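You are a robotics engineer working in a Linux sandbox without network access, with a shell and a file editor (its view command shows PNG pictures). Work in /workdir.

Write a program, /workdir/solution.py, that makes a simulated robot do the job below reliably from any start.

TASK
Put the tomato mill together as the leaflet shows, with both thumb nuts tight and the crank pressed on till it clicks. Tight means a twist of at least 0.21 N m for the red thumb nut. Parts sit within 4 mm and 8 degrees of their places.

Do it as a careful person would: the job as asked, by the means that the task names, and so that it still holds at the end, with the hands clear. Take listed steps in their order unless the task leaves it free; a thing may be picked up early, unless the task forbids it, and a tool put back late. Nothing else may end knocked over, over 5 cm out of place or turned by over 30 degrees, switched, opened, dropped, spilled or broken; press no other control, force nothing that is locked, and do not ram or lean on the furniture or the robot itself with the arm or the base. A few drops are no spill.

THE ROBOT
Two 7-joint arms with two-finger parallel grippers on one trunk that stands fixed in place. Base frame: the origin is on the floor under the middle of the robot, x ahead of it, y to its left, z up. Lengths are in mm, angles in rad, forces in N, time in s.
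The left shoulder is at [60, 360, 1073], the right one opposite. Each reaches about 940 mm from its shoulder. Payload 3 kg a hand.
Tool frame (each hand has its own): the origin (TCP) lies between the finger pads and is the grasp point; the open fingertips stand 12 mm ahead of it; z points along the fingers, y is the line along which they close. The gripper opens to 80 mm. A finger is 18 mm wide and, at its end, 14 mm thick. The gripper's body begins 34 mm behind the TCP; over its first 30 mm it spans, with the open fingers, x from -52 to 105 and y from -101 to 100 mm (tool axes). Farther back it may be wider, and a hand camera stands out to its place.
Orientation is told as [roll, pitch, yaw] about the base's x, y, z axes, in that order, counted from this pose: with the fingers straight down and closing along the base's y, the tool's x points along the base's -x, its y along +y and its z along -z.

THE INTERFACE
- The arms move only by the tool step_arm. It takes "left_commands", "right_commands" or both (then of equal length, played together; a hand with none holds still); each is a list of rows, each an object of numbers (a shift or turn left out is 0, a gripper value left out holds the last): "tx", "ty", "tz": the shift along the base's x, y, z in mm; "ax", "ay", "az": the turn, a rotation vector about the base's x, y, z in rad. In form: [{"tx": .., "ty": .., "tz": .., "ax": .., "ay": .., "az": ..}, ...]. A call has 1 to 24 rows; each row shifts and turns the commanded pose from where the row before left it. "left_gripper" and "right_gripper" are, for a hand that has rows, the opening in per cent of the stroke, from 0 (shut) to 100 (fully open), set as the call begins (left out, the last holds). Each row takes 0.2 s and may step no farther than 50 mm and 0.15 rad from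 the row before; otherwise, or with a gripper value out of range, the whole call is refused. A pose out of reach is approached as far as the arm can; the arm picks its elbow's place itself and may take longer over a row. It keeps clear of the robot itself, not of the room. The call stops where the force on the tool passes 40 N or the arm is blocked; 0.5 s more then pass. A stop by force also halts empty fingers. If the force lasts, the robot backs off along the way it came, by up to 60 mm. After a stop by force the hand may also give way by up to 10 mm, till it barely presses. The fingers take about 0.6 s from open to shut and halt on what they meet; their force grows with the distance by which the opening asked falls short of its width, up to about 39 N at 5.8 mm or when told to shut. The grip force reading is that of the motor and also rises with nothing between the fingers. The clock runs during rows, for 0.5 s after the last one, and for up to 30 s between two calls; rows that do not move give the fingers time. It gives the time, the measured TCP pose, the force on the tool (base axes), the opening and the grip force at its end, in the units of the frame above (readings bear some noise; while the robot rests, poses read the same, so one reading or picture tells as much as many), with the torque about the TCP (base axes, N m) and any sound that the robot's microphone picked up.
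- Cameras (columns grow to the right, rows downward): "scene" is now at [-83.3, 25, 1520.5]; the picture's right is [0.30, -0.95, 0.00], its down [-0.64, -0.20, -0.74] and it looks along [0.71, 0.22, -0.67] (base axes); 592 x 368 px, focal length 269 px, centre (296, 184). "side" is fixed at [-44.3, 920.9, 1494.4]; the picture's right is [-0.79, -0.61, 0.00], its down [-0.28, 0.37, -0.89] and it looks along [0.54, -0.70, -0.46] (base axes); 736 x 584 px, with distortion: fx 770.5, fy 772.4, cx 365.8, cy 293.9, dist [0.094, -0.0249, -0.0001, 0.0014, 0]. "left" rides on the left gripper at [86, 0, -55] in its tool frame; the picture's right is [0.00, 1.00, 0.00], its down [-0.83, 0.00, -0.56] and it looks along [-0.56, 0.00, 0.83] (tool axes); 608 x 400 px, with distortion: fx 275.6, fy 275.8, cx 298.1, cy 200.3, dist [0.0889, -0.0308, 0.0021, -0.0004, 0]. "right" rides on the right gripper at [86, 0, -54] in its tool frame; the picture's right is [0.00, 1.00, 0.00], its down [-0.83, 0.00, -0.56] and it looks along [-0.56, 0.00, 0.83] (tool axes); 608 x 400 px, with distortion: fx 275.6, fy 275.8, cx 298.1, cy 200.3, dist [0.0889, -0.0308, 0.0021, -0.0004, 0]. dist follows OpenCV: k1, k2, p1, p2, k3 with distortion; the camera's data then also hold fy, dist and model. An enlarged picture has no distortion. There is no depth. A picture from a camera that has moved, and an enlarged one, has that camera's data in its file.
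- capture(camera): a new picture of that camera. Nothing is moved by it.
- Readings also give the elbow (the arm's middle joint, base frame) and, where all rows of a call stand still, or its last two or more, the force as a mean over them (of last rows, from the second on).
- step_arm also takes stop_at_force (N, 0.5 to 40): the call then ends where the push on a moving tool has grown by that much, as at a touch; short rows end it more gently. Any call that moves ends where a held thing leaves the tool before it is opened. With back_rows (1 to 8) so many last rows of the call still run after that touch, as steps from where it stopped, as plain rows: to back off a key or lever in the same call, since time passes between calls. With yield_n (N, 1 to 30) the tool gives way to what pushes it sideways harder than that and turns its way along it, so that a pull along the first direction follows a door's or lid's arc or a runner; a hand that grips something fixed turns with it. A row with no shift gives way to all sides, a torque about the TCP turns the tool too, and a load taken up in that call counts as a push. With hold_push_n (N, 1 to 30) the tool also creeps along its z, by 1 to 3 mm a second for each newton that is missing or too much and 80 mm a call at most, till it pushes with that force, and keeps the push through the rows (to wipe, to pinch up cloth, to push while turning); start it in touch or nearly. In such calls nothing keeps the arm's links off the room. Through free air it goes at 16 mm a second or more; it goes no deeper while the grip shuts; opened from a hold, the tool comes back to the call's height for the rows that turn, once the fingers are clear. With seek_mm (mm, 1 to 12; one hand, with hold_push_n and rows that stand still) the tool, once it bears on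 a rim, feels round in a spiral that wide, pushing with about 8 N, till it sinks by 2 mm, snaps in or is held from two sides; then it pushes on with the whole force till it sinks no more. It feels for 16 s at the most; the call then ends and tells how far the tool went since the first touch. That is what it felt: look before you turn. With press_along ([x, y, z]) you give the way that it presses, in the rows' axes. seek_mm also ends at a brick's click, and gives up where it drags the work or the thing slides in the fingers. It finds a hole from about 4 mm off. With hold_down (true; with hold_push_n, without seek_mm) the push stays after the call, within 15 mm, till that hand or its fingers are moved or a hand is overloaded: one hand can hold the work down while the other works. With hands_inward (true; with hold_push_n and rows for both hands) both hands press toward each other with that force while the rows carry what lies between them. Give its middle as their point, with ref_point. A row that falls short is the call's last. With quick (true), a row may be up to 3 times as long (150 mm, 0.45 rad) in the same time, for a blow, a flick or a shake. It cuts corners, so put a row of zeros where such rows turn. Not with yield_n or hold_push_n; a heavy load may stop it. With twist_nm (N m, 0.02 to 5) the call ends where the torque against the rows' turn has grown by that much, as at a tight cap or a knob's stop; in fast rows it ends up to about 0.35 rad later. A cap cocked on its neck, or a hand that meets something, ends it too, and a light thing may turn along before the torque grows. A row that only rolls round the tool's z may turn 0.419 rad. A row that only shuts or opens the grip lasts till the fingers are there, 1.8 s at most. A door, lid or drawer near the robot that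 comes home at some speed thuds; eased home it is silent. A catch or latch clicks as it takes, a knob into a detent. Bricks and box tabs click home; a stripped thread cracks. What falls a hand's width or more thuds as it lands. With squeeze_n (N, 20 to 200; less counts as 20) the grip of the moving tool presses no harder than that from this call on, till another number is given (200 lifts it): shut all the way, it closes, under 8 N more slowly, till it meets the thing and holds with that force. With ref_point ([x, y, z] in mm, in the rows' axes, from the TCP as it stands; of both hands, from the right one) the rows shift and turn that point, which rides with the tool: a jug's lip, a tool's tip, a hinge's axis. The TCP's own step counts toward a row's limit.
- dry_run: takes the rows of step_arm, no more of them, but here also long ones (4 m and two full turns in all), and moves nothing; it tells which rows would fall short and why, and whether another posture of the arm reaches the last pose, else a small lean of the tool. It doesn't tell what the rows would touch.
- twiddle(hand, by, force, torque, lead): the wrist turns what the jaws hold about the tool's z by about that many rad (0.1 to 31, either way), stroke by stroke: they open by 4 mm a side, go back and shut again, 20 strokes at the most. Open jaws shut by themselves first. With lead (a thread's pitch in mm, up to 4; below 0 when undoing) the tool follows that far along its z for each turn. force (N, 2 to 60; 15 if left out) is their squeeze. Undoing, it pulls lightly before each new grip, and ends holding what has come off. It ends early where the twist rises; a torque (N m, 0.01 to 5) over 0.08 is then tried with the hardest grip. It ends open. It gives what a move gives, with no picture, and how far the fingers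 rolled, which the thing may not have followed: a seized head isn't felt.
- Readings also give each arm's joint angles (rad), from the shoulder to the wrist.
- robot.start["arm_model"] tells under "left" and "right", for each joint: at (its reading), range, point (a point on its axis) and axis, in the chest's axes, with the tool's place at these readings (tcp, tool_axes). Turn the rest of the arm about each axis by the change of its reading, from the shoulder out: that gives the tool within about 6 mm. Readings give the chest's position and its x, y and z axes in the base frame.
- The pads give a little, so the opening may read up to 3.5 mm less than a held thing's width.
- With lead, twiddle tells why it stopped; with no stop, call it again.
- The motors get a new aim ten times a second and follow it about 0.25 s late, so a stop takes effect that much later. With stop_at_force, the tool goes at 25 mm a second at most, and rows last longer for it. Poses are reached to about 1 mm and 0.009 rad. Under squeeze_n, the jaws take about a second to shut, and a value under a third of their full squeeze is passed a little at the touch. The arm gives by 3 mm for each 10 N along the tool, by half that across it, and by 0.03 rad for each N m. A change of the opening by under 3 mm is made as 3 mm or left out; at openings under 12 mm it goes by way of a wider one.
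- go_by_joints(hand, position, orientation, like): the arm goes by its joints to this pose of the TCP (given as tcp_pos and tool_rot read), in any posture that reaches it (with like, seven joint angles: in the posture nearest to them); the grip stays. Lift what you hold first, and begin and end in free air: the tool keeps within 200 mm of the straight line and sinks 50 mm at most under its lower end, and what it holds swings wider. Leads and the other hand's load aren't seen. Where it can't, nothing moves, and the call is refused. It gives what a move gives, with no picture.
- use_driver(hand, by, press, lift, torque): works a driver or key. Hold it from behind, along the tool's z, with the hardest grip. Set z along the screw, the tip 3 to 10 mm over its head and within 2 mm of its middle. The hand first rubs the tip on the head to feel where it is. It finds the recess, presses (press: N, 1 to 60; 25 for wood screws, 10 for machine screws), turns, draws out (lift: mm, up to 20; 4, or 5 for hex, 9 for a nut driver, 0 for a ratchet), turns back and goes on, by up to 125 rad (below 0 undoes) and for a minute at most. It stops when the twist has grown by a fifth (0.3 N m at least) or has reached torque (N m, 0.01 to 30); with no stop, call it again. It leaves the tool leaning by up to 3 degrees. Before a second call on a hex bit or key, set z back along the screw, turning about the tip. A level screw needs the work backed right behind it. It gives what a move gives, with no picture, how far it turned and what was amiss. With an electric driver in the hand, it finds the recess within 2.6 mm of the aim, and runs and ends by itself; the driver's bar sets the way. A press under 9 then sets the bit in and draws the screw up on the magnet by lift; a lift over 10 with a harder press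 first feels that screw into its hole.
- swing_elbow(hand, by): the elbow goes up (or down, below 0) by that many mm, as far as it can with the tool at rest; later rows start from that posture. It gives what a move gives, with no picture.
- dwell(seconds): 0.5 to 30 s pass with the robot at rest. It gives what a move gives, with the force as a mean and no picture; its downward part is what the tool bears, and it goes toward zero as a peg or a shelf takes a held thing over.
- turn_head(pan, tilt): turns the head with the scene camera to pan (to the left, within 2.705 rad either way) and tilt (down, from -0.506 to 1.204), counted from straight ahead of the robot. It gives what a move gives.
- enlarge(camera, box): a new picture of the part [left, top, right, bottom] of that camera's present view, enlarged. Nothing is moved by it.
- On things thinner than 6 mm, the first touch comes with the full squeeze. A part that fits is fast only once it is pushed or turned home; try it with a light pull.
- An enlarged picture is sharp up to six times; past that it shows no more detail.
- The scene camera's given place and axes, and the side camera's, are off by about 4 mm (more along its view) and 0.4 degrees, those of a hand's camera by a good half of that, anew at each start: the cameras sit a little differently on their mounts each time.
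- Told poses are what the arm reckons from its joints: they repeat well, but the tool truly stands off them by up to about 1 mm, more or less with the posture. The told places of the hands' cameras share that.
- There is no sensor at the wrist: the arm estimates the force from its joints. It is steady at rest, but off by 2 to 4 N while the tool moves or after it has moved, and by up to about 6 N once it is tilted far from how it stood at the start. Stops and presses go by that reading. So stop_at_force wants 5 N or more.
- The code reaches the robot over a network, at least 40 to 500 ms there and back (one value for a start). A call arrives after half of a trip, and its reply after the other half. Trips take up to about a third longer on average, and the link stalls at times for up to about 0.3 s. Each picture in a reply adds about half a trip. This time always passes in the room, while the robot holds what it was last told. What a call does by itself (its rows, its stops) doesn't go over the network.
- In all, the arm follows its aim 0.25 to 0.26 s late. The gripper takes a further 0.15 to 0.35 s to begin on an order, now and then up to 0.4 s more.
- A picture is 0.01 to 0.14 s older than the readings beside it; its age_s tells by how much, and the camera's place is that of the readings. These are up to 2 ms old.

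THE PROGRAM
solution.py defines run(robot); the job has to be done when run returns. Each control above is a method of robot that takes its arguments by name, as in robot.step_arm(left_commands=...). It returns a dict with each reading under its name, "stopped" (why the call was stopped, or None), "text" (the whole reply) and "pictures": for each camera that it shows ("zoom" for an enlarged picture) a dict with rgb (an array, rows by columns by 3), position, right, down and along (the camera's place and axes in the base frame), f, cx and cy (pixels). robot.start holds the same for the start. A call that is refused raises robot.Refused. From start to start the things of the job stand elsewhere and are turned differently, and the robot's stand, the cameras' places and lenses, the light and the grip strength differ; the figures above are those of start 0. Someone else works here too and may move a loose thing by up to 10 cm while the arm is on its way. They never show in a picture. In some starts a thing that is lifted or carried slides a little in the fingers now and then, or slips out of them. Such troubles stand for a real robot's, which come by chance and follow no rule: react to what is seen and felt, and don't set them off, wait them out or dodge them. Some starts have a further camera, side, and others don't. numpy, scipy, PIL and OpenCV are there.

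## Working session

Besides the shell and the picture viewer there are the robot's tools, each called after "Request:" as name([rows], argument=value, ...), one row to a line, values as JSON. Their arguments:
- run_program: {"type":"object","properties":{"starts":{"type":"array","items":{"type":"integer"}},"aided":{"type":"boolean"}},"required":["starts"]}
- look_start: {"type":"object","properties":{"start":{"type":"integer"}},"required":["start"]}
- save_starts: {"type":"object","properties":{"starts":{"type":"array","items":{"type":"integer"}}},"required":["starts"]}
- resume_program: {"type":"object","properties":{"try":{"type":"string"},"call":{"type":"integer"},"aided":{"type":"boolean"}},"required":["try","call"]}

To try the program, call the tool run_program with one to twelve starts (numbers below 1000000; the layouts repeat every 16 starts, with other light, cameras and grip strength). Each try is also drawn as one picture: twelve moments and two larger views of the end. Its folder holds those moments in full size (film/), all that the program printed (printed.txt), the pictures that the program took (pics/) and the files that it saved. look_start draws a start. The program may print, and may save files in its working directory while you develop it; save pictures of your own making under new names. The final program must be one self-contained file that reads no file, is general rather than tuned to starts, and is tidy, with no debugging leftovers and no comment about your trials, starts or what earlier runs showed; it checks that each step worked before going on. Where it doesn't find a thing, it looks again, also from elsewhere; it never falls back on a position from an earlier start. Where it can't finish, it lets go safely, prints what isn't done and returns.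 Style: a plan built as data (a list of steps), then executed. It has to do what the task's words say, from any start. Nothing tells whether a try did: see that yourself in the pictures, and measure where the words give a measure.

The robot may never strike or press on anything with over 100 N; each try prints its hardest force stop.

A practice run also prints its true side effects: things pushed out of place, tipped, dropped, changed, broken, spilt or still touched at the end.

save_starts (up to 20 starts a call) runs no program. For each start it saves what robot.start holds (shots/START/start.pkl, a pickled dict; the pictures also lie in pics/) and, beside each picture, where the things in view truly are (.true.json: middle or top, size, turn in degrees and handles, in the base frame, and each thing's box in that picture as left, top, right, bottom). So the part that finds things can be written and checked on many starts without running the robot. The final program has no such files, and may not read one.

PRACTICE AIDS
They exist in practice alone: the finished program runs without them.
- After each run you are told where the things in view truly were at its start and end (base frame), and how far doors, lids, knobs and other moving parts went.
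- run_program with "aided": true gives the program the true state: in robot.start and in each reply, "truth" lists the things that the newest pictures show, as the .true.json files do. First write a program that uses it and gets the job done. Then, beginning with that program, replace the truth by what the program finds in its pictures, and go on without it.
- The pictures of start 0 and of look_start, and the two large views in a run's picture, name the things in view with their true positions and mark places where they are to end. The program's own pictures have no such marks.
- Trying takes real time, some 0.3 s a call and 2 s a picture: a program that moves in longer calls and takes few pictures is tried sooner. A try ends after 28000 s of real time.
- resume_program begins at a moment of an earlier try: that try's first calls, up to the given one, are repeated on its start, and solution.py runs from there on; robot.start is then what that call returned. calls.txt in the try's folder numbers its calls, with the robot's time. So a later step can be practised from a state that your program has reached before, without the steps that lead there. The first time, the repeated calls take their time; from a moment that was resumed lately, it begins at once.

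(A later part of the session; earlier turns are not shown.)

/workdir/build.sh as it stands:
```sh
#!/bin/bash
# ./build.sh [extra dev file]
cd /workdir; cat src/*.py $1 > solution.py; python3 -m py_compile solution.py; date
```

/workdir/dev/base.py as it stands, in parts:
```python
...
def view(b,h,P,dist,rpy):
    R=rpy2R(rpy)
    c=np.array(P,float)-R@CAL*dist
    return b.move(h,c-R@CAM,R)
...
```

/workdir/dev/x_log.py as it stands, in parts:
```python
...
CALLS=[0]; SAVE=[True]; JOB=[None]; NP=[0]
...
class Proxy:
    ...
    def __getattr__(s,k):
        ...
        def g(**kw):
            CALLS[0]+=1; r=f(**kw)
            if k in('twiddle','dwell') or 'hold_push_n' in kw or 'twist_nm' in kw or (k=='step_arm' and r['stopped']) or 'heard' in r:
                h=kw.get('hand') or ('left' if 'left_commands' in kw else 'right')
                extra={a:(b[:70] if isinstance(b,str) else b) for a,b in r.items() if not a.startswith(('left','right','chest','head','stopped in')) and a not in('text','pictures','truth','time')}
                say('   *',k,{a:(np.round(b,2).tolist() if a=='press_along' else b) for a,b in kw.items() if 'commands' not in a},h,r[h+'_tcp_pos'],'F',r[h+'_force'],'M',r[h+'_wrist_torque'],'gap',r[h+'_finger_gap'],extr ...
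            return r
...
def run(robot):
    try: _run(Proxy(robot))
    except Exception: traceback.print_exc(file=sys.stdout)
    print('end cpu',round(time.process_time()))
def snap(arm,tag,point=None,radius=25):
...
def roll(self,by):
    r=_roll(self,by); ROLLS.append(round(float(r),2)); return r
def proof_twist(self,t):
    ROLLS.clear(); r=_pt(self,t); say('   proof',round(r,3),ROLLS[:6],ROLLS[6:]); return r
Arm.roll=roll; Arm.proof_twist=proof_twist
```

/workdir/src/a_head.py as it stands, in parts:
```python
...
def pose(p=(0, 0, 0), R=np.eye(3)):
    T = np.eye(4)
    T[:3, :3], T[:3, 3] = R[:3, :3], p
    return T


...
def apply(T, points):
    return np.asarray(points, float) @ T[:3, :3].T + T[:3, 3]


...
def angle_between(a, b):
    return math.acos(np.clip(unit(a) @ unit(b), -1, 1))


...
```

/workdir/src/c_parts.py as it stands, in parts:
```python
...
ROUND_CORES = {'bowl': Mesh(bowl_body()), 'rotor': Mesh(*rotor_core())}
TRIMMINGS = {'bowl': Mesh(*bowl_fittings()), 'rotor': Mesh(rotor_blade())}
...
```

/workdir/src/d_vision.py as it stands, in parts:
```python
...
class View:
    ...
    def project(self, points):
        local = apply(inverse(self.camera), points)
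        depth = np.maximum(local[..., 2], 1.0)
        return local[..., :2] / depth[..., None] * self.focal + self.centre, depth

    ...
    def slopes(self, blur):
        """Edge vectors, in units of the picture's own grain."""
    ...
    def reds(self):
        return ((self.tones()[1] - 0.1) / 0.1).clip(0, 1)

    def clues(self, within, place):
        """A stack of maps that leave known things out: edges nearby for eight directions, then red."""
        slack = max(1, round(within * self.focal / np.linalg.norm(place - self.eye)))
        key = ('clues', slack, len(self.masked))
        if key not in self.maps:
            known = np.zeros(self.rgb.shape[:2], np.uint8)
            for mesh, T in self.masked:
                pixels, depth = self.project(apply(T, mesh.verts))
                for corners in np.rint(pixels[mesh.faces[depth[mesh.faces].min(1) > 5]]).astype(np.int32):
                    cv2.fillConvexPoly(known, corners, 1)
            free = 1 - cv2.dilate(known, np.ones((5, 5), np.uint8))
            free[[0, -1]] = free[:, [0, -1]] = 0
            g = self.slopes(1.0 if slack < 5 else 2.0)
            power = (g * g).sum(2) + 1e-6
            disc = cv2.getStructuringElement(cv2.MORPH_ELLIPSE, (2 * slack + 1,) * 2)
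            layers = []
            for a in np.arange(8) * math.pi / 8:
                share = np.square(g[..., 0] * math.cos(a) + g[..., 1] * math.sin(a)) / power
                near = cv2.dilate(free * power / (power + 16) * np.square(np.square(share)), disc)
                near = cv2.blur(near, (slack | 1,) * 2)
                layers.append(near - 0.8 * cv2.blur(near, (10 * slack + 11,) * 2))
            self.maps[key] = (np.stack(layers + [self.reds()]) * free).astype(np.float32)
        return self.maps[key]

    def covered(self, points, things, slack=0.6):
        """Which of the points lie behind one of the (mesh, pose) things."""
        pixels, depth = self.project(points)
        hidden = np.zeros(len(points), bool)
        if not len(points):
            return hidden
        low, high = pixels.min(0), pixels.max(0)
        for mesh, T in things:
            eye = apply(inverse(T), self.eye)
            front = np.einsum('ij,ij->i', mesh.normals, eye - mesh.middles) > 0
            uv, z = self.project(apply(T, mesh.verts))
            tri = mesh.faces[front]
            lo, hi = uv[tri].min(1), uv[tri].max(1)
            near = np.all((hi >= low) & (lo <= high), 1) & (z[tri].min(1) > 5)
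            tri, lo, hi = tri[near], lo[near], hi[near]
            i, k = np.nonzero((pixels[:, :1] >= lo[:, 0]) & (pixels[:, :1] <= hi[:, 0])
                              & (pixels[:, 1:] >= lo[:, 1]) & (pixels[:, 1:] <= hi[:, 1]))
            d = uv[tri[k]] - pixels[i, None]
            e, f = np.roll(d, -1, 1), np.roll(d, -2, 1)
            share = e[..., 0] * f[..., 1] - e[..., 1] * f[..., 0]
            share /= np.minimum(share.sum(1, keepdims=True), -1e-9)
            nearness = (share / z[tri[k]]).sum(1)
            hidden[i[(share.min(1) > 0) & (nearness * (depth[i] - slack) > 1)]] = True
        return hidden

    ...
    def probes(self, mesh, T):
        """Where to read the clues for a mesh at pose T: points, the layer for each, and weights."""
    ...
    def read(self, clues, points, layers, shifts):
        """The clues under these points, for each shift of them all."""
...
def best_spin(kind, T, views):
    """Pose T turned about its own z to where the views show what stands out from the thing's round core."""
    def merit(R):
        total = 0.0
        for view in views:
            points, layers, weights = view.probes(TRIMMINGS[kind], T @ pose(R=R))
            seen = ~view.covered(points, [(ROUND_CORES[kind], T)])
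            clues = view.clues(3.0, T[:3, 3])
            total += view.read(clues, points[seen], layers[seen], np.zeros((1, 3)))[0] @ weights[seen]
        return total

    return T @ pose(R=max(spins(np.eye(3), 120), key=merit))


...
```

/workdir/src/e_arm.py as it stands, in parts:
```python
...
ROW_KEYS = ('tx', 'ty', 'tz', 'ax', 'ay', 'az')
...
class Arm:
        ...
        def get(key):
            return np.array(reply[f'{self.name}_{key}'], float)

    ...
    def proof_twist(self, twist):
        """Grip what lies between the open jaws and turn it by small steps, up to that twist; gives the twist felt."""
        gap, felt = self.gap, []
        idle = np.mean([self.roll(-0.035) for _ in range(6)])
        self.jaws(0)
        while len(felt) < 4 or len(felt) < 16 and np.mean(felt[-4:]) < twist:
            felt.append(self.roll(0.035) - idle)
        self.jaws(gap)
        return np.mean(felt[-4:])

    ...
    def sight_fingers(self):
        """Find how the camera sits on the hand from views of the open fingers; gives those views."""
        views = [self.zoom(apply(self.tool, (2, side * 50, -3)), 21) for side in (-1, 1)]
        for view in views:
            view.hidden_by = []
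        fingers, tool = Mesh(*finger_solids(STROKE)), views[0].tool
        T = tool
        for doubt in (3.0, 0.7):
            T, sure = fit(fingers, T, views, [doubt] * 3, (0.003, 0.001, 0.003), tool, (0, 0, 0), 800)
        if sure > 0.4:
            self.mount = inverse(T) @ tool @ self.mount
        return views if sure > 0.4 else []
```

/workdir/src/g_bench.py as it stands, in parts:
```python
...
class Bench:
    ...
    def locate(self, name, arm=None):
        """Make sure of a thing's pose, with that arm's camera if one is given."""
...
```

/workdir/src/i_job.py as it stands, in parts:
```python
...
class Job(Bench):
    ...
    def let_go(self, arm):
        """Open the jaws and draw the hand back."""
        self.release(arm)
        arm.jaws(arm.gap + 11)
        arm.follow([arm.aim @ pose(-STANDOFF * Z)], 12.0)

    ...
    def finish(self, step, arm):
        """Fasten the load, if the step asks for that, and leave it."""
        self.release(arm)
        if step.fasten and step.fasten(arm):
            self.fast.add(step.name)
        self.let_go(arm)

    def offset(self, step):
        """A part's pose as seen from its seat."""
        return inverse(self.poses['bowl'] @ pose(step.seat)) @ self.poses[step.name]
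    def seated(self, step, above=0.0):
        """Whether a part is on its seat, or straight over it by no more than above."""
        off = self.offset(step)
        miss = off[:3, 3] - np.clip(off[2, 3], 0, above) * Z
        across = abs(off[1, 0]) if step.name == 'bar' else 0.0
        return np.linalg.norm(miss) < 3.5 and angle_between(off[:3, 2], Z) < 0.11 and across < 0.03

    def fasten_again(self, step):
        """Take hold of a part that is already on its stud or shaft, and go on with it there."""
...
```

```bash
cd /workdir && cut -c1-210 runs/024_start2/log.txt
```

```text
[37]   id 0.77 bowl [630.  -19.4 755.4] tilt 0.4 yaw -89.9
[50]   cal 5 [ 0.03  0.08 -0.03] [0.05 0.28 0.21] bowl [629.1 -21.4 754.2] tilt 0.3 yaw -90.2
[63]   cal 5 [-0.05  0.03  0.06] [0.08 0.14 0.19] bowl [630.9 -20.3 754.5] tilt 0.1 yaw -90.1
[67]   id 0.87 bar [ 696.3 -320.6  762.1] tilt 0.0 yaw 89.8
[73]   id 0.75 disc [474.9 353.1 753.7] tilt 0.0 yaw -90.6
[80]   id 0.74 crank [ 464.9 -278.8  768.4] tilt 96.4 yaw -165.1
[86]   id 0.65 nut [ 565.  -358.1  754.5] tilt 0.0 yaw 151.8
[90]   id 0.72 nut [ 548.1 -296.   754.3] tilt 0.0 yaw -1.0
[96]   id 0.20 rotor [723.2 338.3 738.7] tilt 23.3 yaw -30.7
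[100]   id 0.81 rotor [767.3 267.3 742.1] tilt 9.8 yaw 2.1
[105]   id 0.77 spring [641.7 130.2 754.7] tilt 0.0 yaw 2.8
[111]   id 0.83 bush [721.8 349.6 755.2] tilt 0.0 yaw -0.8
[111] STEP disc
[117]   id 0.74 disc [475.  353.1 753.7] tilt 0.0 yaw 91.0
[117] MOVE disc left c1.6 ask 0 [475. 353. 775.] lean 0 yaw -165 -> FIT [630. -20. 859.] lean 0 yaw -76 0.7s
[122]   id 0.72 bowl [629.2 -21.4 754.3] tilt 0.1 yaw -90.2
[126]    confirm 0.83 n1 d [-1.24 -0.37 -0.07] r [ 0.25 -0.51 -0.01]
[138]    sight_load 0.74 n1 d [ 0.28 -0.05  0.3 ] r [ 0.55 -0.04  0.01]
[138]    sight_load 0.74 n1 d [ 0.29 -0.06  0.29] r [ 0.55 -0.04  0.02]
[139]    confirm 0.68 n1 d [ 0.44 -0.03  0.13] r [-0.02  0.03  0.03]
[145]    release disc [ 0.5  0.3 81.9] tilt 0.2 yaw -89.8 F [ 0.6  0.8 -0.8] gap 19.9
[147] STEP disc
[153]   id 0.75 disc [630.4 -19.4 815.6] tilt 0.0 yaw 0.1
[153] FITTED disc [-1.9  1.1 -0.7] tilt 0.1 yaw 90.3
[153] STEP rotor
[159]   id 0.80 rotor [767.4 267.5 742.6] tilt 9.8 yaw 2.1
[159] MOVE rotor left c0.2 ask 0 [770. 254. 821.] lean 10u yaw -80 -> FIT [629. -21. 901.] lean 0 yaw -172 0.7s
[163]   id 0.70 bowl [629.6 -21.5 754.8] tilt 0.0 yaw -90.2
[172]    sight_marks 0.53 n3 d [-1.6  -0.74  0.96] r [ 0.04 -0.1  -0.15]
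[177]    confirm 0.85 n1 d [-0.13 -0.24 -0.01] r [-0.02  0.01 -0.05]
[188]    sight_load 0.68 n1 d [0.54 0.13 0.17] r [ 0.03 -0.16  0.11]
[188]    sight_load 0.68 n1 d [0.66 0.11 0.14] r [ 0.02 -0.24  0.1 ]
[189]    confirm 0.74 n1 d [-0.49  0.14  0.07] r [-0.01  0.   -0.01]
[195]    release rotor [-1.2 -0.2 68.1] tilt 0.1 yaw 0.2 F [ 0.3 -0.3  0.6] gap 7.8
[197] STEP rotor
[203]   id 0.85 rotor [629.9 -20.2 823.3] tilt 0.2 yaw -90.2
[203] FITTED rotor [-1.3  0.4  1.5] tilt 0.2 yaw 0.0
[203] STEP spring
[210]   id 0.75 spring [641.8 130.2 754.3] tilt 0.0 yaw 2.2
[210] MOVE spring left c1.7 ask 25 [642. 130. 791.] lean 25d yaw -75 -> FIT [630. -21. 892.] lean 25d yaw -17 10.2s
[215]   id 0.68 bowl [629.1 -21.1 754.6] tilt 0.1 yaw -90.2
[222]    sight_marks 0.57 n3 d [-1.14  0.45 -0.18] r [-0.11 -0.14  0.08]
[226]    confirm 0.72 n1 d [ 0.96 -1.63 -0.06] r [-0.3   0.05  0.02]
[237]    sight_load 0.64 n1 d [-0.16  0.09 -0.23] r [-0.1  -0.01  0.06]
[237]    sight_load 0.59 n1 d [-0.67  0.13  0.49] r [ 0.05  3.7  -0.04]
[238]    confirm 0.71 n1 d [0.22 0.57 0.3 ] r [-0.02 -0.03  0.02]
[243]    release spring [ -1.1  -0.7 101.8] tilt 0.0 yaw 149.4 F [ 0.9 -0.3  2. ] gap 15.2
[245] STEP spring
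[251]   id 0.69 spring [629.  -20.2 853.7] tilt 0.0 yaw 56.4
[251] FITTED spring [-1.  -0.2  1.2] tilt 0.1 yaw 146.6
[251] STEP bar
[255]   id 0.87 bar [ 696.1 -320.4  762.4] tilt 0.0 yaw 89.8
[255] MOVE bar right c0.0 ask 0 [ 696. -320.  771.] lean 0 yaw 90 -> FIT [629. -21. 898.] lean 0 yaw 90 0.0s
[259]   id 0.75 bowl [630.1 -19.2 754.3] tilt 0.4 yaw -89.9
[271]    sight_marks 0.50 n3 d [-1.17 -0.36 -0.4 ] r [-0.11  0.06  0.23]
[271]    sight_marks 0.48 n5 d [-0.11  0.04  0.59] r [-0.36 -0.06 -0.11]
[275]    confirm 0.95 n1 d [-0.66 -0.1   0.32] r [0.01 0.   0.03]
[287]    sight_load 0.79 n1 d [0.03 0.09 2.7 ] r [-0.01  0.19  0.12]
[287]    sight_load 0.80 n1 d [-0.64  0.05  3.21] r [-0.01  0.41  0.12]
[288]    confirm 0.76 n1 d [-0.12 -0.24 -0.01] r [-0.01 -0.01 -0.04]
[298]    release bar [  0.3   0.2 135.6] tilt 0.3 yaw 179.9 F [ 1.2  0.5 -2.4] gap 25.7
[300] STEP bar
[306]   id 0.77 bar [630.7 -20.1 889.7] tilt 0.0 yaw 90.0
[306] FITTED bar [0.1 0.4 0.9] tilt 0.4 yaw 179.9
[306] STEP bush
[313]   id 0.68 bush [721.8 349.5 755.2] tilt 0.0 yaw -2.5
[313] MOVE bush left c0.1 ask 0 [722. 349. 774.] lean 0 yaw 30 -> FIT [630. -20. 907.] lean 0 yaw -87 0.3s
[318]   id 0.66 bowl [629.2 -21.2 754.9] tilt 0.1 yaw -90.0
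[328]    sight_marks 0.52 n3 d [-0.59 -0.3  -0.71] r [-0.23  0.16 -0.01]
[328]    sight_marks 0.61 n3 d [ 0.37  1.04 -0.25] r [0.13 0.2  0.03]
[332]    confirm 0.90 n1 d [-0.65  0.14 -0.15] r [-0.37  0.11  0.09]
[338]    * go_by_joints {'hand': 'left', 'position': [630.3818694397794, -20.102024851093944, 959.3992999868155], 'orientation': [-0.0018487842453552839, 0.006307154173469831, -1.5258768790465158], 'like': [0.5
[338] SETBACK Setback('the bush has slipped out')
[343]   id 0.76 bowl [630.3 -19.1 754. ] tilt 0.4 yaw -89.8
[343] STEP bush
[372]   id 0.86 bush [721.4 240.4 755.4] tilt 0.0 yaw -0.2
[372] MOVE bush left c0.1 ask 0 [721. 240. 774.] lean 0 yaw -135 -> FIT [630. -20. 907.] lean 0 yaw -90 0.3s
[377]   id 0.67 bowl [629.3 -21.1 754.7] tilt 0.2 yaw -90.0
[387]    sight_marks 0.53 n3 d [-0.47 -0.25 -0.1 ] r [-0.25  0.03  0.02]
[387]    sight_marks 0.63 n3 d [ 0.62  0.72 -0.05] r [0.07 0.22 0.13]
[391]    confirm 0.91 n1 d [-0.02 -0.42 -0.02] r [ 0.1  -0.08  0.08]
[401]    sight_load 0.87 n1 d [1.2  0.08 0.14] r [ 0.07  0.22 -0.03]
[401]    sight_load 0.87 n1 d [1.26 0.08 0.1 ] r [ 0.05  0.28 -0.01]
[402]    confirm 0.70 n1 d [-1.08 -1.25 -0.47] r [ 0.   -0.05 -0.05]
[412]    * step_arm {'stop_at_force': 6.0} left [629.9, -22.8, 913.6] F [1.0, -0.4, 1.8] M [-0.12, 0.17, 0.14] gap 22.6 {'stopped': 'stopped in row 5 (left hand): the force on the tool changed by as much'}
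[413]    * step_arm {'hold_push_n': 8.0, 'seek_mm': 3.0, 'press_along': [0.0, 0.0, -1.0]} left [629.0, -20.5, 908.4] F [-0.2, -0.3, 1.6] M [-0.1, -0.05, 0.14] gap 22.6 {'stopped': 'stopped in row 3 (left hand):
[413]    release bush [ -1.7   0.2 135.2] tilt 0.5 yaw 135.0 F [-0.2 -0.3  1.6] gap 22.6
[415] STEP bush
[420]   id 0.58 bush [629.8 -19.9 889.3] tilt 0.0 yaw -160.8
[420] FITTED bush [-1.3  0.9  0.1] tilt 0.2 yaw -70.7
[420] STEP first nut
[425]   id 0.80 nut [ 565.  -358.2  754.7] tilt 0.0 yaw 151.8
[425] MOVE first nut right c0.4 ask 0 [ 565. -358.  770.] lean 0 yaw 165 -> FIT [629.  89. 910.] lean 0 yaw 73 0.5s
[430]   id 0.74 bowl [630.1 -19.  754.1] tilt 0.5 yaw -89.9
[438]    sight_marks 0.46 n3 d [-0.17  0.14 -0.2 ] r [ 0.    0.1  -0.04]
[443]    confirm 0.82 n1 d [ 0.36 -0.59  0.7 ] r [-0.06 -0.05  0.05]
[455]    sight_load 0.87 n1 d [-0.69 -0.02  0.1 ] r [ 0.15  0.45 -0.05]
[455]    sight_load 0.86 n1 d [-0.94 -0.01  0.27] r [0.08 0.32 0.  ]
[456]    confirm 0.74 n1 d [-0.25 -0.35 -0.08] r [-0.    0.02 -0.02]
[458]    release first nut [-110.3   -0.4  146.4] tilt 0.2 yaw 149.8 F [ 0.4  1.1 -1. ] gap 28.9
[459]    * twiddle {'hand': 'right', 'by': 20.0, 'lead': 1.0, 'torque': 0.3} right [629.3, 91.7, 914.7] F [-0.2, 0.6, -0.9] M [0.16, 0.05, -0.14] gap 45.6 {'stopped': None, 'fingers rolled': 18.326, 'strokes': 
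[460]    * twiddle {'hand': 'right', 'by': 20.0, 'lead': 1.0, 'torque': 0.3} right [630.2, 92.9, 912.7] F [1.2, -0.1, -2.2] M [0.12, 0.19, -0.25] gap 44.5 {'stopped': None, 'fingers rolled': 15.533, 'strokes': 
[461]    * twiddle {'hand': 'right', 'by': 20.0, 'lead': 1.0, 'torque': 0.3} right [630.6, 91.1, 912.0] F [0.5, 0.5, -1.3] M [-0.13, 0.09, -0.18] gap 44.9 {'stopped': 'the twist at the wrist rose to the torque 
[479]    proof 0.315 [-0.31, -0.19, -0.13, -0.2, -0.2, -0.25] [-0.04, -0.07, -0.25, -0.06, -0.02, -0.03, 0.09, 0.06, 0.03, 0.23]
[481] STEP first nut
[487]   id 0.80 nut [630.   92.8 895.1] tilt 0.0 yaw -165.0
[487] FITTED first nut [-2.7 -0.1  0.6] tilt 0.5 yaw -75.1
[487] STEP second nut
[494]   id 0.70 nut [ 548.  -296.2  754.4] tilt 0.0 yaw -3.0
[494] MOVE second nut right c0.0 ask 0 [ 548. -296.  770.] lean 0 yaw -180 -> FIT [ 631. -130.  908.] lean 0 yaw 78 0.4s
[499]   id 0.77 bowl [629.5 -15.8 754.3] tilt 0.4 yaw -90.7
[506]    sight_marks 0.48 n3 d [-0.14 -0.12  1.4 ] r [-0.13 -0.03  0.2 ]
[511]    confirm 0.81 n1 d [ 0.52 -0.39  0.61] r [-0.16 -0.18  0.  ]
[523]    sight_load 0.81 n1 d [-1.15  0.03  0.2 ] r [ 0.07  0.29 -0.03]
[523]    sight_load 0.81 n1 d [-1.08  0.03  0.16] r [0.04 0.43 0.01]
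[524]    confirm 0.71 n1 d [0.4  0.33 0.  ] r [-0.04 -0.01 -0.05]
[530]    * step_arm {'stop_at_force': 6.0} right [628.0, -127.9, 917.0] F [0.0, 0.3, -0.4] M [-0.08, 0.44, -0.09] gap 29.2 {'stopped': 'stopped in row 5 (right hand): the force on the tool changed by as muc'}
[530]    release second nut [110.2  -0.5 147.4] tilt 0.3 yaw -14.3 F [ 0.   0.3 -0.4] gap 29.2
[531]    * twiddle {'hand': 'right', 'by': 20.0, 'lead': 1.0, 'torque': 0.3} right [628.0, -128.8, 913.7] F [1.9, -0.5, -1.0] M [0.15, 0.31, -0.13] gap 46.0 {'stopped': None, 'fingers rolled': 19.024, 'strokes'
[532]    * twiddle {'hand': 'right', 'by': 20.0, 'lead': 1.0, 'torque': 0.3} right [627.2, -129.7, 911.8] F [1.0, 0.4, -1.8] M [-0.07, 0.24, -0.25] gap 44.9 {'stopped': None, 'fingers rolled': 15.708, 'strokes'
[533]    * twiddle {'hand': 'right', 'by': 20.0, 'lead': 1.0, 'torque': 0.3} right [626.1, -130.2, 911.6] F [1.8, 1.4, -0.5] M [-0.05, 0.15, -0.21] gap 44.9 {'stopped': 'the twist at the wrist rose to the torqu
[553]    proof 0.317 [-0.16, -0.21, -0.22, -0.15, -0.16, -0.13] [0.03, -0.11, -0.42, -0.09, 0.02, -0.05, 0.01, -0.15, 0.13, 0.06, 0.07, 0.32]
[555] STEP second nut
[560]   id 0.62 nut [ 627.1 -129.7  894.3] tilt 0.0 yaw -1.4
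[560] FITTED second nut [ 2.9 -1.4  1.2] tilt 0.4 yaw 89.3
[560] STEP crank
[565]   id 0.66 crank [ 462.9 -279.7  767.8] tilt 94.2 yaw -166.1
[565] MOVE crank right c5.6 ask 45 [ 396. -261.  758.] lean 49u yaw 103 -> relay t10 [ 504. -281.  789.] lean 35d yaw 120 0.7s
[568]    confirm 0.79 n1 d [-0.31  0.51  0.03] r [-0.12 -0.08 -0.01]
[580]    * step_arm {'stop_at_force': 6.0} right [503.5, -280.9, 790.4] F [0.8, 0.5, -0.3] M [0.06, 0.14, -0.07] gap 23.8 {'stopped': 'stopped in row 13 (right hand): the force on the tool changed by as mu'}
[580]    release crank [246.7 -63.2   5.8] tilt 10.5 yaw -71.8 F [ 0.8  0.5 -0.3] gap 23.8
[582] STEP crank
[587]   id 0.69 crank [ 563.8 -262.4  753.8] tilt 0.0 yaw -163.8
[587] MOVE crank right c0.2 ask 0 [ 564. -262.  768.] lean 0 yaw 16 -> FIT [630. -17. 919.] lean 0 yaw 89 0.4s
[592]   id 0.74 bowl [628.7 -19.  754.2] tilt 0.4 yaw -91.1
[599]    sight_marks 0.57 n3 d [-1.01 -0.62 -0.41] r [-0.    0.01  0.09]
[603]    confirm 0.78 n1 d [-0.19  0.1   0.6 ] r [ 0.06 -0.42  0.02]
[614]    sight_load 0.69 n1 d [-0.06  0.02 -0.44] r [ 0.15 -0.71  0.46]
[614]    sight_load 0.70 n1 d [ 0.02 -0.03 -0.48] r [ 0.26 -0.7   0.45]
[615]    confirm 0.80 n1 d [-0.44 -0.15  0.  ] r [-0.01 -0.02 -0.02]
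[621]    release crank [ -0.5  -0.7 154. ] tilt 0.3 yaw -0.0 F [ 2.3  2.1 -1.3] gap 21.4
[622]    * step_arm {'hold_push_n': 26.0} right [629.7, -18.9, 920.1] F [-2.4, -1.4, 24.4] M [-0.21, 0.44, -0.11] gap 21.4 {'stopped': None, 'heard': 'snap'}
[624] STEP crank
[629]   id 0.60 crank [628.9 -21.3 905.8] tilt 0.0 yaw -90.6
[629] FITTED crank [ 1.3 -0.1  0.6] tilt 0.4 yaw 0.6
```

```bash
cd /workdir && ls -l --time-style=full-iso runs/024_start2/cp_* runs/024_start2/film.png | awk '{print $7,$9}' | sort; ls -la --time-style=full-iso runs/024_start0 runs/024_start4 | awk '{print $5,$7,$9}'; grep -c enlarge runs/024_start2/calls.txt; python3 -c "
from PIL import Image; import glob
f=sorted(glob.glob('runs/024_start2/pics/*.png')); print(len(f)); print({Image.open(x).size for x in f})"; du -sh runs/024_start2; nproc
```

```text
00:00:00.000000000 runs/024_start2/film.png
04:01:11.653124817 runs/024_start2/cp_111_disc.pkl
04:01:54.537306680 runs/024_start2/cp_147_disc.pkl
04:02:01.130171576 runs/024_start2/cp_153_rotor.pkl
04:02:49.190445311 runs/024_start2/cp_197_rotor.pkl
04:02:57.362934387 runs/024_start2/cp_203_spring.pkl
04:04:07.182632085 runs/024_start2/cp_245_spring.pkl
04:04:15.823372936 runs/024_start2/cp_251_bar.pkl
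04:05:07.453568305 runs/024_start2/cp_300_bar.pkl
04:05:14.167829997 runs/024_start2/cp_306_bush.pkl
04:05:57.081139711 runs/024_start2/cp_343_bush.pkl
04:07:13.973843409 runs/024_start2/cp_415_bush.pkl
04:07:20.642594729 runs/024_start2/cp_420_first_nut.pkl
04:10:49.366888980 runs/024_start2/cp_481_first_nut.pkl
04:10:56.393447116 runs/024_start2/cp_487_second_nut.pkl
04:14:18.016605848 runs/024_start2/cp_555_second_nut.pkl
04:14:23.151939141 runs/024_start2/cp_560_crank.pkl
04:14:49.297824762 runs/024_start2/cp_582_crank.pkl
04:15:39.681733579 runs/024_start2/cp_624_crank.pkl
  
  
4096 03:41:14.594771808 .
4096 03:40:40.300652176 ..
4096 03:54:07.326804400 .link
547 04:00:46.570821240 log.txt
4096 03:54:07.322804400 pics
0 03:40:40.597310488 printed.txt
84566 03:40:40.302191337 solution.py
  
  
  
4096 03:53:45.014803459 .
4096 03:40:40.300652176 ..
1410 00:00:00.000000000 calls.txt
4096 03:53:44.826803451 film
1465637 00:00:00.000000000 film.png
437 03:41:56.230773564 log.txt
4096 03:44:32.542780157 pics
0 03:40:21.863290528 printed.txt
84566 03:40:21.579048945 solution.py
197
201
{(592, 368), (608, 397), (736, 584), (608, 400)}
87M	runs/024_start2
2
```

```bash
cd /workdir && python3 - <<'E'
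def sub(path,a,b):
    s=open(path).read(); assert s.count(a)==1,(path,a,s.count(a)); open(path,'w').write(s.replace(a,b))
s=open('src/d_vision.py').read()
i=s.index("        key = ('clues'"); j=s.index('    def covered')
s=s[:i]+'''        known = np.zeros(self.rgb.shape[:2], np.uint8)
        for mesh, T in self.masked:
            pixels, depth = self.project(apply(T, mesh.verts))
            for corners in np.rint(pixels[mesh.faces[depth[mesh.faces].min(1) > 5]]).astype(np.int32):
                cv2.fillConvexPoly(known, corners, 1)
        free = 1 - cv2.dilate(known, np.ones((5, 5), np.uint8))
        free[[0, -1]] = free[:, [0, -1]] = 0
        g = self.slopes(1.0 if slack < 5 else 2.0)
        power = (g * g).sum(2) + 1e-6
        disc = cv2.getStructuringElement(cv2.MORPH_ELLIPSE, (2 * slack + 1,) * 2)
        layers = []
        for a in np.arange(8) * math.pi / 8:
            share = np.square(g[..., 0] * math.cos(a) + g[..., 1] * math.sin(a)) / power
            near = cv2.dilate(free * power / (power + 16) * np.square(np.square(share)), disc)
            near = cv2.blur(near, (slack | 1,) * 2)
            layers.append(near - 0.8 * cv2.blur(near, (10 * slack + 11,) * 2))
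        return (np.stack(layers + [self.reds()]) * free).astype(np.float32)

'''+s[j:]
s=s.replace('''        for view in views:
            points, layers, weights = view.probes(TRIMMINGS[kind], T @ pose(R=R))
            seen = ~view.covered(points, [(ROUND_CORES[kind], T)])
            clues = view.clues(3.0, T[:3, 3])
''','''        for view, clues in zip(views, stacks):
            points, layers, weights = view.probes(TRIMMINGS[kind], T @ pose(R=R))
            seen = ~view.covered(points, [(ROUND_CORES[kind], T)])
''')
s=s.replace('''    return T @ pose(R=max(spins''','''    stacks = [view.clues(3.0, T[:3, 3]) for view in views]
    return T @ pose(R=max(spins''')
open('src/d_vision.py','w').write(s)
sub('src/e_arm.py','''        idle = np.mean([self.roll(-0.035) for _ in range(6)])
''','''        self.roll(-0.4)
        idle = np.mean([self.roll(0.035) for _ in range(6)])
''')
sub('src/i_job.py','''            self.fast.add(step.name)
        self.let_go(arm)
''','''            self.fast.add(step.name)
        self.let_go(arm)
        if step.fasten:
            self.locate('bowl', arm)
''')
sub('src/i_job.py','''        miss = off[:3, 3] - np.clip(off[2, 3], 0, above) * Z
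        across = abs(off[1, 0]) if step.name == 'bar' else 0.0
        return np.linalg.norm(miss) < 3.5 and angle_between(off[:3, 2], Z) < 0.11 and across < 0.03
''','''        across = abs(off[1, 0]) if step.name == 'bar' else 0.0
        return (np.linalg.norm(off[:2, 3]) < 4.5 and -3.0 < off[2, 3] < 3.0 + above
                and angle_between(off[:3, 2], Z) < 0.11 and across < 0.03)
''')
sub('dev/x_log.py',"    print('end cpu',round(time.process_time()))","    import resource; print('end cpu',round(time.process_time()),'MB',resource.getrusage(resource.RUSAGE_SELF).ru_maxrss//1000)")
sub('dev/x_log.py',"            if k in('twiddle'","""            if k not in('enlarge','capture'):
                h=kw.get('hand') or ('left' if 'left_commands' in kw else 'right'); rows=kw.get(h+'_commands',[])
                with open('all.txt','a') as fl: print(CALLS[0],k,h,len(rows),np.round([sum(x.get(c,0) for x in rows) for c in ROW_KEYS[:3]],1),{a:b for a,b in kw.items() if a in('stop_at_force','left_gripper','right_gripper')},r[h+'_tcp_pos'],r[h+'_tool_rot'],'F',r[h+'_force'],'gap',r[h+'_finger_gap'],r['stopped'] and r['stopped'][:100],r.get('heard',''),file=fl)
            if k in('twiddle'""")
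sub('dev/x_log.py',"ROLLS[:6],ROLLS[6:]","ROLLS[1:7],ROLLS[7:]")
sub('dev/x_log.py',"{a:(np.round(b,2).tolist() if a=='press_along' else b) for a,b in kw.items() if 'commands' not in a},h","[a for a in kw if a in('hold_push_n','seek_mm','stop_at_force')],h")
sub('dev/x_log.py',"(b[:70] if isinstance(b,str) else b)","(b.split('): ')[-1][:90] if isinstance(b,str) else b)")
E
rm -rf runs/024_start[0134]/pics; ./build.sh dev/x_log.py
```

```text
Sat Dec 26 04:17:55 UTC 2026
```

Request:
run_program(starts=[0,1,3,4,5])

```text
start 0: the program ran to its end; ended at 1591 s after 777 calls; force stops 0; side effects: none; picture: runs/025_start0/film.png
truly, at the start (base frame, mm): tomato mill bowl middle [692.0, -1.0, 829.0], turned -90.0 degrees; sieve disc middle [607.0, 222.0, 763.0], turned 97.0 degrees; mill rotor middle [853.0, 274.0, 796.0], turned 167.0 degrees; short spring middle [843.0, 355.0, 771.0], turned -109.0 degrees; cross bar middle [788.0, -301.0, 764.0], turned -90.0 degrees; bearing bush middle [675.0, 396.0, 761.0], turned -55.0 degrees; red thumb nut middle [667.0, -287.0, 762.0], turned -138.0 degrees; red thumb nut middle [683.0, -175.0, 762.0], turned -3.0 degrees; mill crank middle [599.0, -264.0, 767.0], turned 93.0 degrees; grey prep board middle [686.0, -2.0, 754.0], turned -90.0 degrees
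truly, at the end (base frame, mm): tomato mill bowl middle [693.0, -2.0, 829.0], turned -90.0 degrees; sieve disc middle [721.0, -3.0, 825.0], turned -24.0 degrees; mill rotor middle [720.0, -3.0, 871.0], turned -164.0 degrees; short spring middle [722.0, -2.0, 871.0], turned 32.0 degrees; cross bar middle [723.0, -1.0, 891.0], turned -90.0 degrees; bearing bush middle [679.0, 117.0, 761.0], turned 131.0 degrees; red thumb nut middle [667.0, -287.0, 762.0], turned -138.0 degrees; red thumb nut middle [683.0, -175.0, 762.0], turned -3.0 degrees; mill crank middle [599.0, -264.0, 767.0], turned 93.0 degrees
bush: the bush caught on its way down
bush: the bush has slipped out
bush: the left hand has no free way
bush: the left hand has no free way
bush: the left hand has no free way
bush: the left hand has no free way
bush: the left hand has no free way
bush: the left hand has no free way
bush: the left hand has no free way
bush: the left hand has no free way
bush: the left hand has no free way
bush: the left hand has no free way
bush: the left hand has no free way
bush: the left hand has no free way
Not fitted: bush, first nut, second nut, crank
end cpu 246 MB 261

start 1: the program ran to its end; ended at 1859 s after 773 calls; force stops 0; side effects: none; picture: runs/025_start1/film.png
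truly, at the start (base frame, mm): tomato mill bowl middle [651.0, -20.0, 829.0], turned -90.0 degrees; sieve disc middle [634.0, 233.0, 763.0], turned 113.0 degrees; mill rotor middle [749.0, 393.0, 800.0], turned 99.0 degrees; short spring middle [777.0, 149.0, 771.0], turned 3.0 degrees; cross bar middle [745.0, -320.0, 764.0], turned -90.0 degrees; bearing bush middle [530.0, 366.0, 761.0], turned -70.0 degrees; red thumb nut middle [575.0, -188.0, 762.0], turned -3.0 degrees; red thumb nut middle [697.0, -324.0, 762.0], turned -105.0 degrees; mill crank middle [502.0, -325.0, 767.0], turned -102.0 degrees; grey prep board middle [645.0, -20.0, 754.0], turned -90.0 degrees
truly, at the end (base frame, mm): tomato mill bowl middle [652.0, -18.0, 829.0], turned -93.0 degrees; sieve disc middle [680.0, -19.0, 825.0], turned 141.0 degrees; mill rotor middle [680.0, -20.0, 871.0], turned -94.0 degrees; short spring middle [680.0, -21.0, 871.0], turned 105.0 degrees; cross bar middle [680.0, -19.0, 891.0], turned -93.0 degrees; bearing bush middle [680.0, -20.0, 897.0], turned 20.0 degrees; red thumb nut middle [676.0, -129.0, 902.0], turned 26.0 degrees; red thumb nut middle [686.0, 90.0, 902.0], turned 40.0 degrees; mill crank middle [678.0, -54.0, 928.0], turned -93.0 degrees
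second nut: the second nut is not where it was
second nut: the bowl is not where it was
second nut: the bowl is not where it was
The mill is put together.
end cpu 116 MB 272

start 3: the program ran to its end; ended at 1441 s after 654 calls; force stops 0; side effects: none; picture: runs/025_start3/film.png
truly, at the start (base frame, mm): tomato mill bowl middle [501.0, 30.0, 829.0], turned -90.0 degrees; sieve disc middle [392.0, 287.0, 763.0], turned -122.0 degrees; mill rotor middle [679.0, 307.0, 793.0], turned -160.0 degrees; short spring middle [399.0, 407.0, 771.0], turned 75.0 degrees; cross bar middle [595.0, -270.0, 764.0], turned -90.0 degrees; bearing bush middle [650.0, 392.0, 761.0], turned -4.0 degrees; red thumb nut middle [422.0, -316.0, 762.0], turned -127.0 degrees; red thumb nut middle [541.0, -182.0, 762.0], turned -54.0 degrees; mill crank middle [532.0, -351.0, 767.0], turned 109.0 degrees; grey prep board middle [495.0, 30.0, 754.0], turned -90.0 degrees; leaflet middle [790.0, -213.0, 873.0], turned -90.0 degrees
truly, at the end (base frame, mm): tomato mill bowl middle [499.0, 31.0, 829.0], turned -91.0 degrees; sieve disc middle [528.0, 32.0, 825.0], turned -33.0 degrees; mill rotor middle [528.0, 30.0, 871.0], turned -94.0 degrees; short spring middle [528.0, 31.0, 871.0], turned 52.0 degrees; cross bar middle [529.0, 30.0, 891.0], turned -91.0 degrees; bearing bush middle [528.0, 31.0, 896.0], turned 67.0 degrees; red thumb nut middle [527.0, -79.0, 902.0], turned 152.0 degrees; red thumb nut middle [530.0, 141.0, 902.0], turned 24.0 degrees; mill crank middle [526.0, -3.0, 928.0], turned -93.0 degrees
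disc: the disc is not where it was
The mill is put together.
end cpu 98 MB 265

start 4: the program ran to its end; ended at 2285 s after 1086 calls; force stops 0; side effects: none; picture: runs/025_start4/film.png
truly, at the start (base frame, mm): tomato mill bowl middle [701.0, 30.0, 829.0], turned -90.0 degrees; sieve disc middle [545.0, 299.0, 763.0], turned -160.0 degrees; mill rotor middle [815.0, 247.0, 800.0], turned 5.0 degrees; short spring middle [789.0, 422.0, 771.0], turned -143.0 degrees; cross bar middle [795.0, -270.0, 764.0], turned -90.0 degrees; bearing bush middle [822.0, 362.0, 761.0], turned 48.0 degrees; red thumb nut middle [578.0, -188.0, 762.0], turned 80.0 degrees; red thumb nut middle [518.0, -152.0, 755.0], turned -90.0 degrees; mill crank middle [573.0, -290.0, 767.0], turned -114.0 degrees; grey prep board middle [695.0, 30.0, 754.0], turned -90.0 degrees
truly, at the end (base frame, mm): tomato mill bowl middle [705.0, 34.0, 829.0], turned -86.0 degrees; sieve disc middle [734.0, 37.0, 825.0], turned -21.0 degrees; mill rotor middle [734.0, 34.0, 871.0], turned -87.0 degrees; short spring middle [734.0, 37.0, 872.0], turned -46.0 degrees; cross bar middle [734.0, 35.0, 891.0], turned -86.0 degrees; bearing bush middle [734.0, 34.0, 896.0], turned -19.0 degrees; red thumb nut middle [726.0, 146.0, 902.0], turned 145.0 degrees; red thumb nut middle [742.0, -74.0, 902.0], turned 158.0 degrees; mill crank middle [737.0, 1.0, 927.0], turned -85.0 degrees
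bush: the bush caught on its way down
bush: the bush caught on its way down
bush: the bush caught on its way down
bush: the bush caught on its way down
bush: the bush caught on its way down
bush: the bush caught on its way down
bush: the bush caught on its way down
bush: the bush caught on its way down
bush: the bush caught on its way down
first nut: the bowl is not where it was
The mill is put together.
end cpu 146 MB 263

start 5: the program ran to its end; ended at 2228 s after 1200 calls; force stops 0; side effects: none; picture: runs/025_start5/film.png
truly, at the start (base frame, mm): tomato mill bowl middle [584.0, -52.0, 824.0], turned 177.0 degrees; sieve disc middle [595.0, 254.0, 763.0], turned -90.0 degrees; mill rotor middle [672.0, 412.0, 800.0], turned 160.0 degrees; short spring middle [539.0, 376.0, 771.0], turned -14.0 degrees; cross bar middle [771.0, -295.0, 764.0], turned -90.0 degrees; bearing bush middle [783.0, 405.0, 761.0], turned 120.0 degrees; red thumb nut middle [529.0, -321.0, 762.0], turned -12.0 degrees; red thumb nut middle [604.0, -281.0, 762.0], turned -151.0 degrees; mill crank middle [613.0, -353.0, 767.0], turned 37.0 degrees; grey prep board middle [670.0, 5.0, 754.0], turned -90.0 degrees
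truly, at the end (base frame, mm): tomato mill bowl middle [582.0, -52.0, 824.0], turned 177.0 degrees; sieve disc middle [581.0, -81.0, 821.0], turned -144.0 degrees; mill rotor middle [576.0, -78.0, 867.0], turned 176.0 degrees; short spring middle [576.0, -77.0, 866.0], turned -25.0 degrees; cross bar middle [575.0, -77.0, 887.0], turned -3.0 degrees; bearing bush middle [575.0, -77.0, 892.0], turned 157.0 degrees; red thumb nut middle [466.0, -71.0, 889.0], turned -137.0 degrees; red thumb nut middle [685.0, -84.0, 906.0], turned 78.0 degrees; mill crank middle [610.0, -329.0, 776.0], turned -32.0 degrees; grey prep board middle [670.0, 5.0, 754.0], turned -90.0 degrees; leaflet middle [1065.0, -216.0, 873.0], turned -87.0 degrees
bush: the bush caught on its way down
bush: the bush caught on its way down
bush: the bush caught on its way down
bush: the bush is not where it was
bush: the bush caught on its way down
bush: the bush caught on its way down
bush: the bush caught on its way down
bush: the bush caught on its way down
bush: the bush caught on its way down
bush: the bush caught on its way down
bush: the bush caught on its way down
bush: the bush caught on its way down
crank: the right hand has no free way
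crank: the right hand has no free way
crank: the right hand has no free way
crank: the right hand has no free way
crank: the right hand has no free way
crank: the right hand has no free way
crank: the right hand has no free way
crank: the right hand has no free way
crank: the right hand has no free way
crank: the right hand has no free way
crank: the right hand has no free way
crank: the right hand has no free way
crank: the right hand has no free way
Not fitted: crank
end cpu 157 MB 262
```

```bash
cd /workdir; cp solution.py /tmp/sol_025.py; grep -n "STEP bush" runs/025_start4/log.txt | head -3; awk '/STEP bush/{f=1} f' runs/025_start4/log.txt | cut -c1-200 | head -36; echo; n=$(grep -m1 "caught" runs/025_start4/log.txt | tr -d '[]' | awk '{print $1}'); awk -v n=$n '$1>n-12 && $1<=n+2' runs/025_start4/all.txt | cut -c1-230
```

```text
65:[281] STEP bush
79:[336] STEP bush
93:[388] STEP bush
[281] STEP bush
[286]   id 0.54 bush [821.6 363.1 753.7] tilt 0.0 yaw -165.1
[286] MOVE bush left c0.1 ask 0 [822. 363. 772.] lean 0 yaw 15 -> FIT [729.  31. 906.] lean 0 yaw -105 0.3s
[291]   id 0.72 bowl [730.9  31.  753.7] tilt 0.3 yaw -89.8
[301]    sight_marks 0.45 n3 d [-0.93 -0.1   0.65] r [0.01 0.04 0.11]
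[301]    sight_marks 0.52 n3 d [-1.65 -0.58 -1.03] r [ 0.06 -0.08 -0.17]
[305]    confirm 0.86 n1 d [ 0.29 -0.51  0.57] r [ 0.04 -0.12  0.08]
[317]    sight_load 0.86 n1 d [ 0.33 -0.12  0.28] r [ 0.02 -0.08 -0.05]
[317]    sight_load 0.86 n1 d [ 0.29 -0.11  0.31] r [ 0.04 -0.09 -0.01]
[318]    confirm 0.68 n1 d [-1.61 -0.28 -0.13] r [-0.01 -0.04 -0.01]
[324]    * step_arm ['stop_at_force'] left [730.2, 29.4, 939.3] F [-1.5, -0.4, -0.8] M [0.06, -0.21, 0.09] gap 23.1 {'stopped': 'the force on the tool changed by as much as was asked; the commanded po
[324] SETBACK Setback('the bush caught on its way down')
[328]    release bush [-207.4 -131.6    1.1] tilt 0.3 yaw -90.4 F [-2.  -0.3  2.3] gap 23.1
[336]   id 0.70 bowl [730.5  31.2 754. ] tilt 0.2 yaw -89.7
[336] STEP bush
[341]   id 0.56 bush [598.4 239.5 754.4] tilt 0.0 yaw 178.4
[341] MOVE bush left c0.0 ask 0 [598. 239. 773.] lean 0 yaw -75 -> FIT [730.  31. 907.] lean 0 yaw -103 0.3s
[346]   id 0.71 bowl [730.6  31.1 753.9] tilt 0.2 yaw -89.8
[356]    sight_marks 0.45 n3 d [-0.75 -0.01  0.19] r [-0.05  0.02  0.13]
[356]    sight_marks 0.54 n3 d [-1.55  0.09 -1.23] r [-0.07 -0.04 -0.15]
[360]    confirm 0.88 n1 d [-0.52 -0.13  0.19] r [ 0.06 -0.11  0.11]
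[372]    sight_load 0.88 n1 d [-1.17 -0.08  0.41] r [-0.01  0.01 -0.01]
[372]    sight_load 0.88 n1 d [-1.25 -0.08  0.48] r [ 0.01 -0.03 -0.  ]
[373]    confirm 0.68 n1 d [-1.05 -0.02 -0.23] r [-0.01 -0.02  0.01]
[376]    * step_arm ['stop_at_force'] left [730.3, 30.7, 940.2] F [-1.3, 0.1, 0.3] M [0.25, 0.06, 0.02] gap 22.5 {'stopped': 'the force on the tool changed by as much as was asked; the commanded pose 
[376] SETBACK Setback('the bush caught on its way down')
[380]    release bush [-206.7 -132.1    0.4] tilt 0.1 yaw -16.7 F [-1.4  0.   3.5] gap 22.5
[388]   id 0.70 bowl [730.5  31.1 753.8] tilt 0.2 yaw -89.7
[388] STEP bush
[393]   id 0.57 bush [598.7 238.1 753.2] tilt 0.0 yaw 160.4
[393] MOVE bush left c0.0 ask 0 [599. 238. 772.] lean 0 yaw -150 -> FIT [730.  31. 907.] lean 0 yaw -100 0.2s
[398]   id 0.72 bowl [730.6  31.  753.9] tilt 0.2 yaw -89.8
[408]    sight_marks 0.44 n3 d [-0.86 -0.42  0.23] r [ 0.05 -0.04  0.  ]
[408]    sight_marks 0.55 n3 d [-1.67  0.04 -1.31] r [ 0.05 -0.09 -0.22]
[412]    confirm 0.89 n1 d [-0.19  1.16  0.97] r [-0.35  0.18 -0.19]
[421]    sight_load 0.88 n1 d [-0.41 -0.07  0.17] r [ 0.15 -0.18  0.01]

313 step_arm left 4 [ 0.  0. 30.] {} [822.3, 362.0, 803.2] [0.0, 0.002, 0.262] F [-1.7, -0.5, -2.2] gap 23.1 None 
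314 step_arm left 4 [  0.    0.  155.9] {} [822.4, 362.0, 958.6] [0.002, 0.002, 0.262] F [-0.3, 0.1, 0.0] gap 23.1 None 
315 go_by_joints left 0 [0 0 0] {} [728.8, 30.6, 958.7] [0.0, 0.002, -1.822] F [-1.0, 0.0, -0.4] gap 23.1 None 
316 step_arm left 1 [ 0.   0.  -0.4] {} [728.8, 30.7, 958.7] [0.0, 0.002, -1.831] F [-1.8, 0.6, -1.3] gap 23.1 None 
319 step_arm left 5 [  1.2   1.1 -15.4] {'stop_at_force': 6.0} [730.4, 32.1, 942.8] [-0.002, 0.002, -1.831] F [-2.3, -1.7, -0.2] gap 23.1 None 
320 step_arm left 1 [-0.4 -0.3 -0.1] {} [730.0, 31.6, 942.6] [0.01, -0.004, -1.831] F [-0.1, -1.1, -0.8] gap 23.1 None 
321 step_arm left 1 [-0.1  0.1  0.1] {} [729.6, 31.6, 942.6] [0.007, 0.004, -1.831] F [-1.5, -0.6, -0.4] gap 23.1 None 
322 step_arm left 1 [0.2 0.1 0.1] {} [729.8, 31.6, 942.7] [0.007, 0.004, -1.831] F [-1.4, -0.6, -0.5] gap 23.1 None 
323 step_arm left 1 [0.1 0.1 0. ] {} [729.9, 31.7, 942.6] [0.002, -0.007, -1.831] F [-1.3, 0.3, -0.5] gap 23.1 None 
324 step_arm left 9 [ -0.1  -2.3 -28.3] {'stop_at_force': 6.0} [730.2, 29.4, 939.3] [0.006, 0.0, -1.831] F [-1.5, -0.4, -0.8] gap 23.1 stopped in row 4 (left hand): the force on the tool changed by as much as was asked; the comman
325 step_arm left 1 [ 0.   0.  19.6] {} [729.4, 29.6, 958.2] [0.006, 0.0, -1.831] F [-0.9, -0.6, -2.1] gap 23.1 None 
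326 go_by_joints left 0 [0 0 0] {} [598.3, 237.8, 958.8] [0.0, 0.003, -0.002] F [-1.4, 0.2, -1.2] gap 23.1 None 
```

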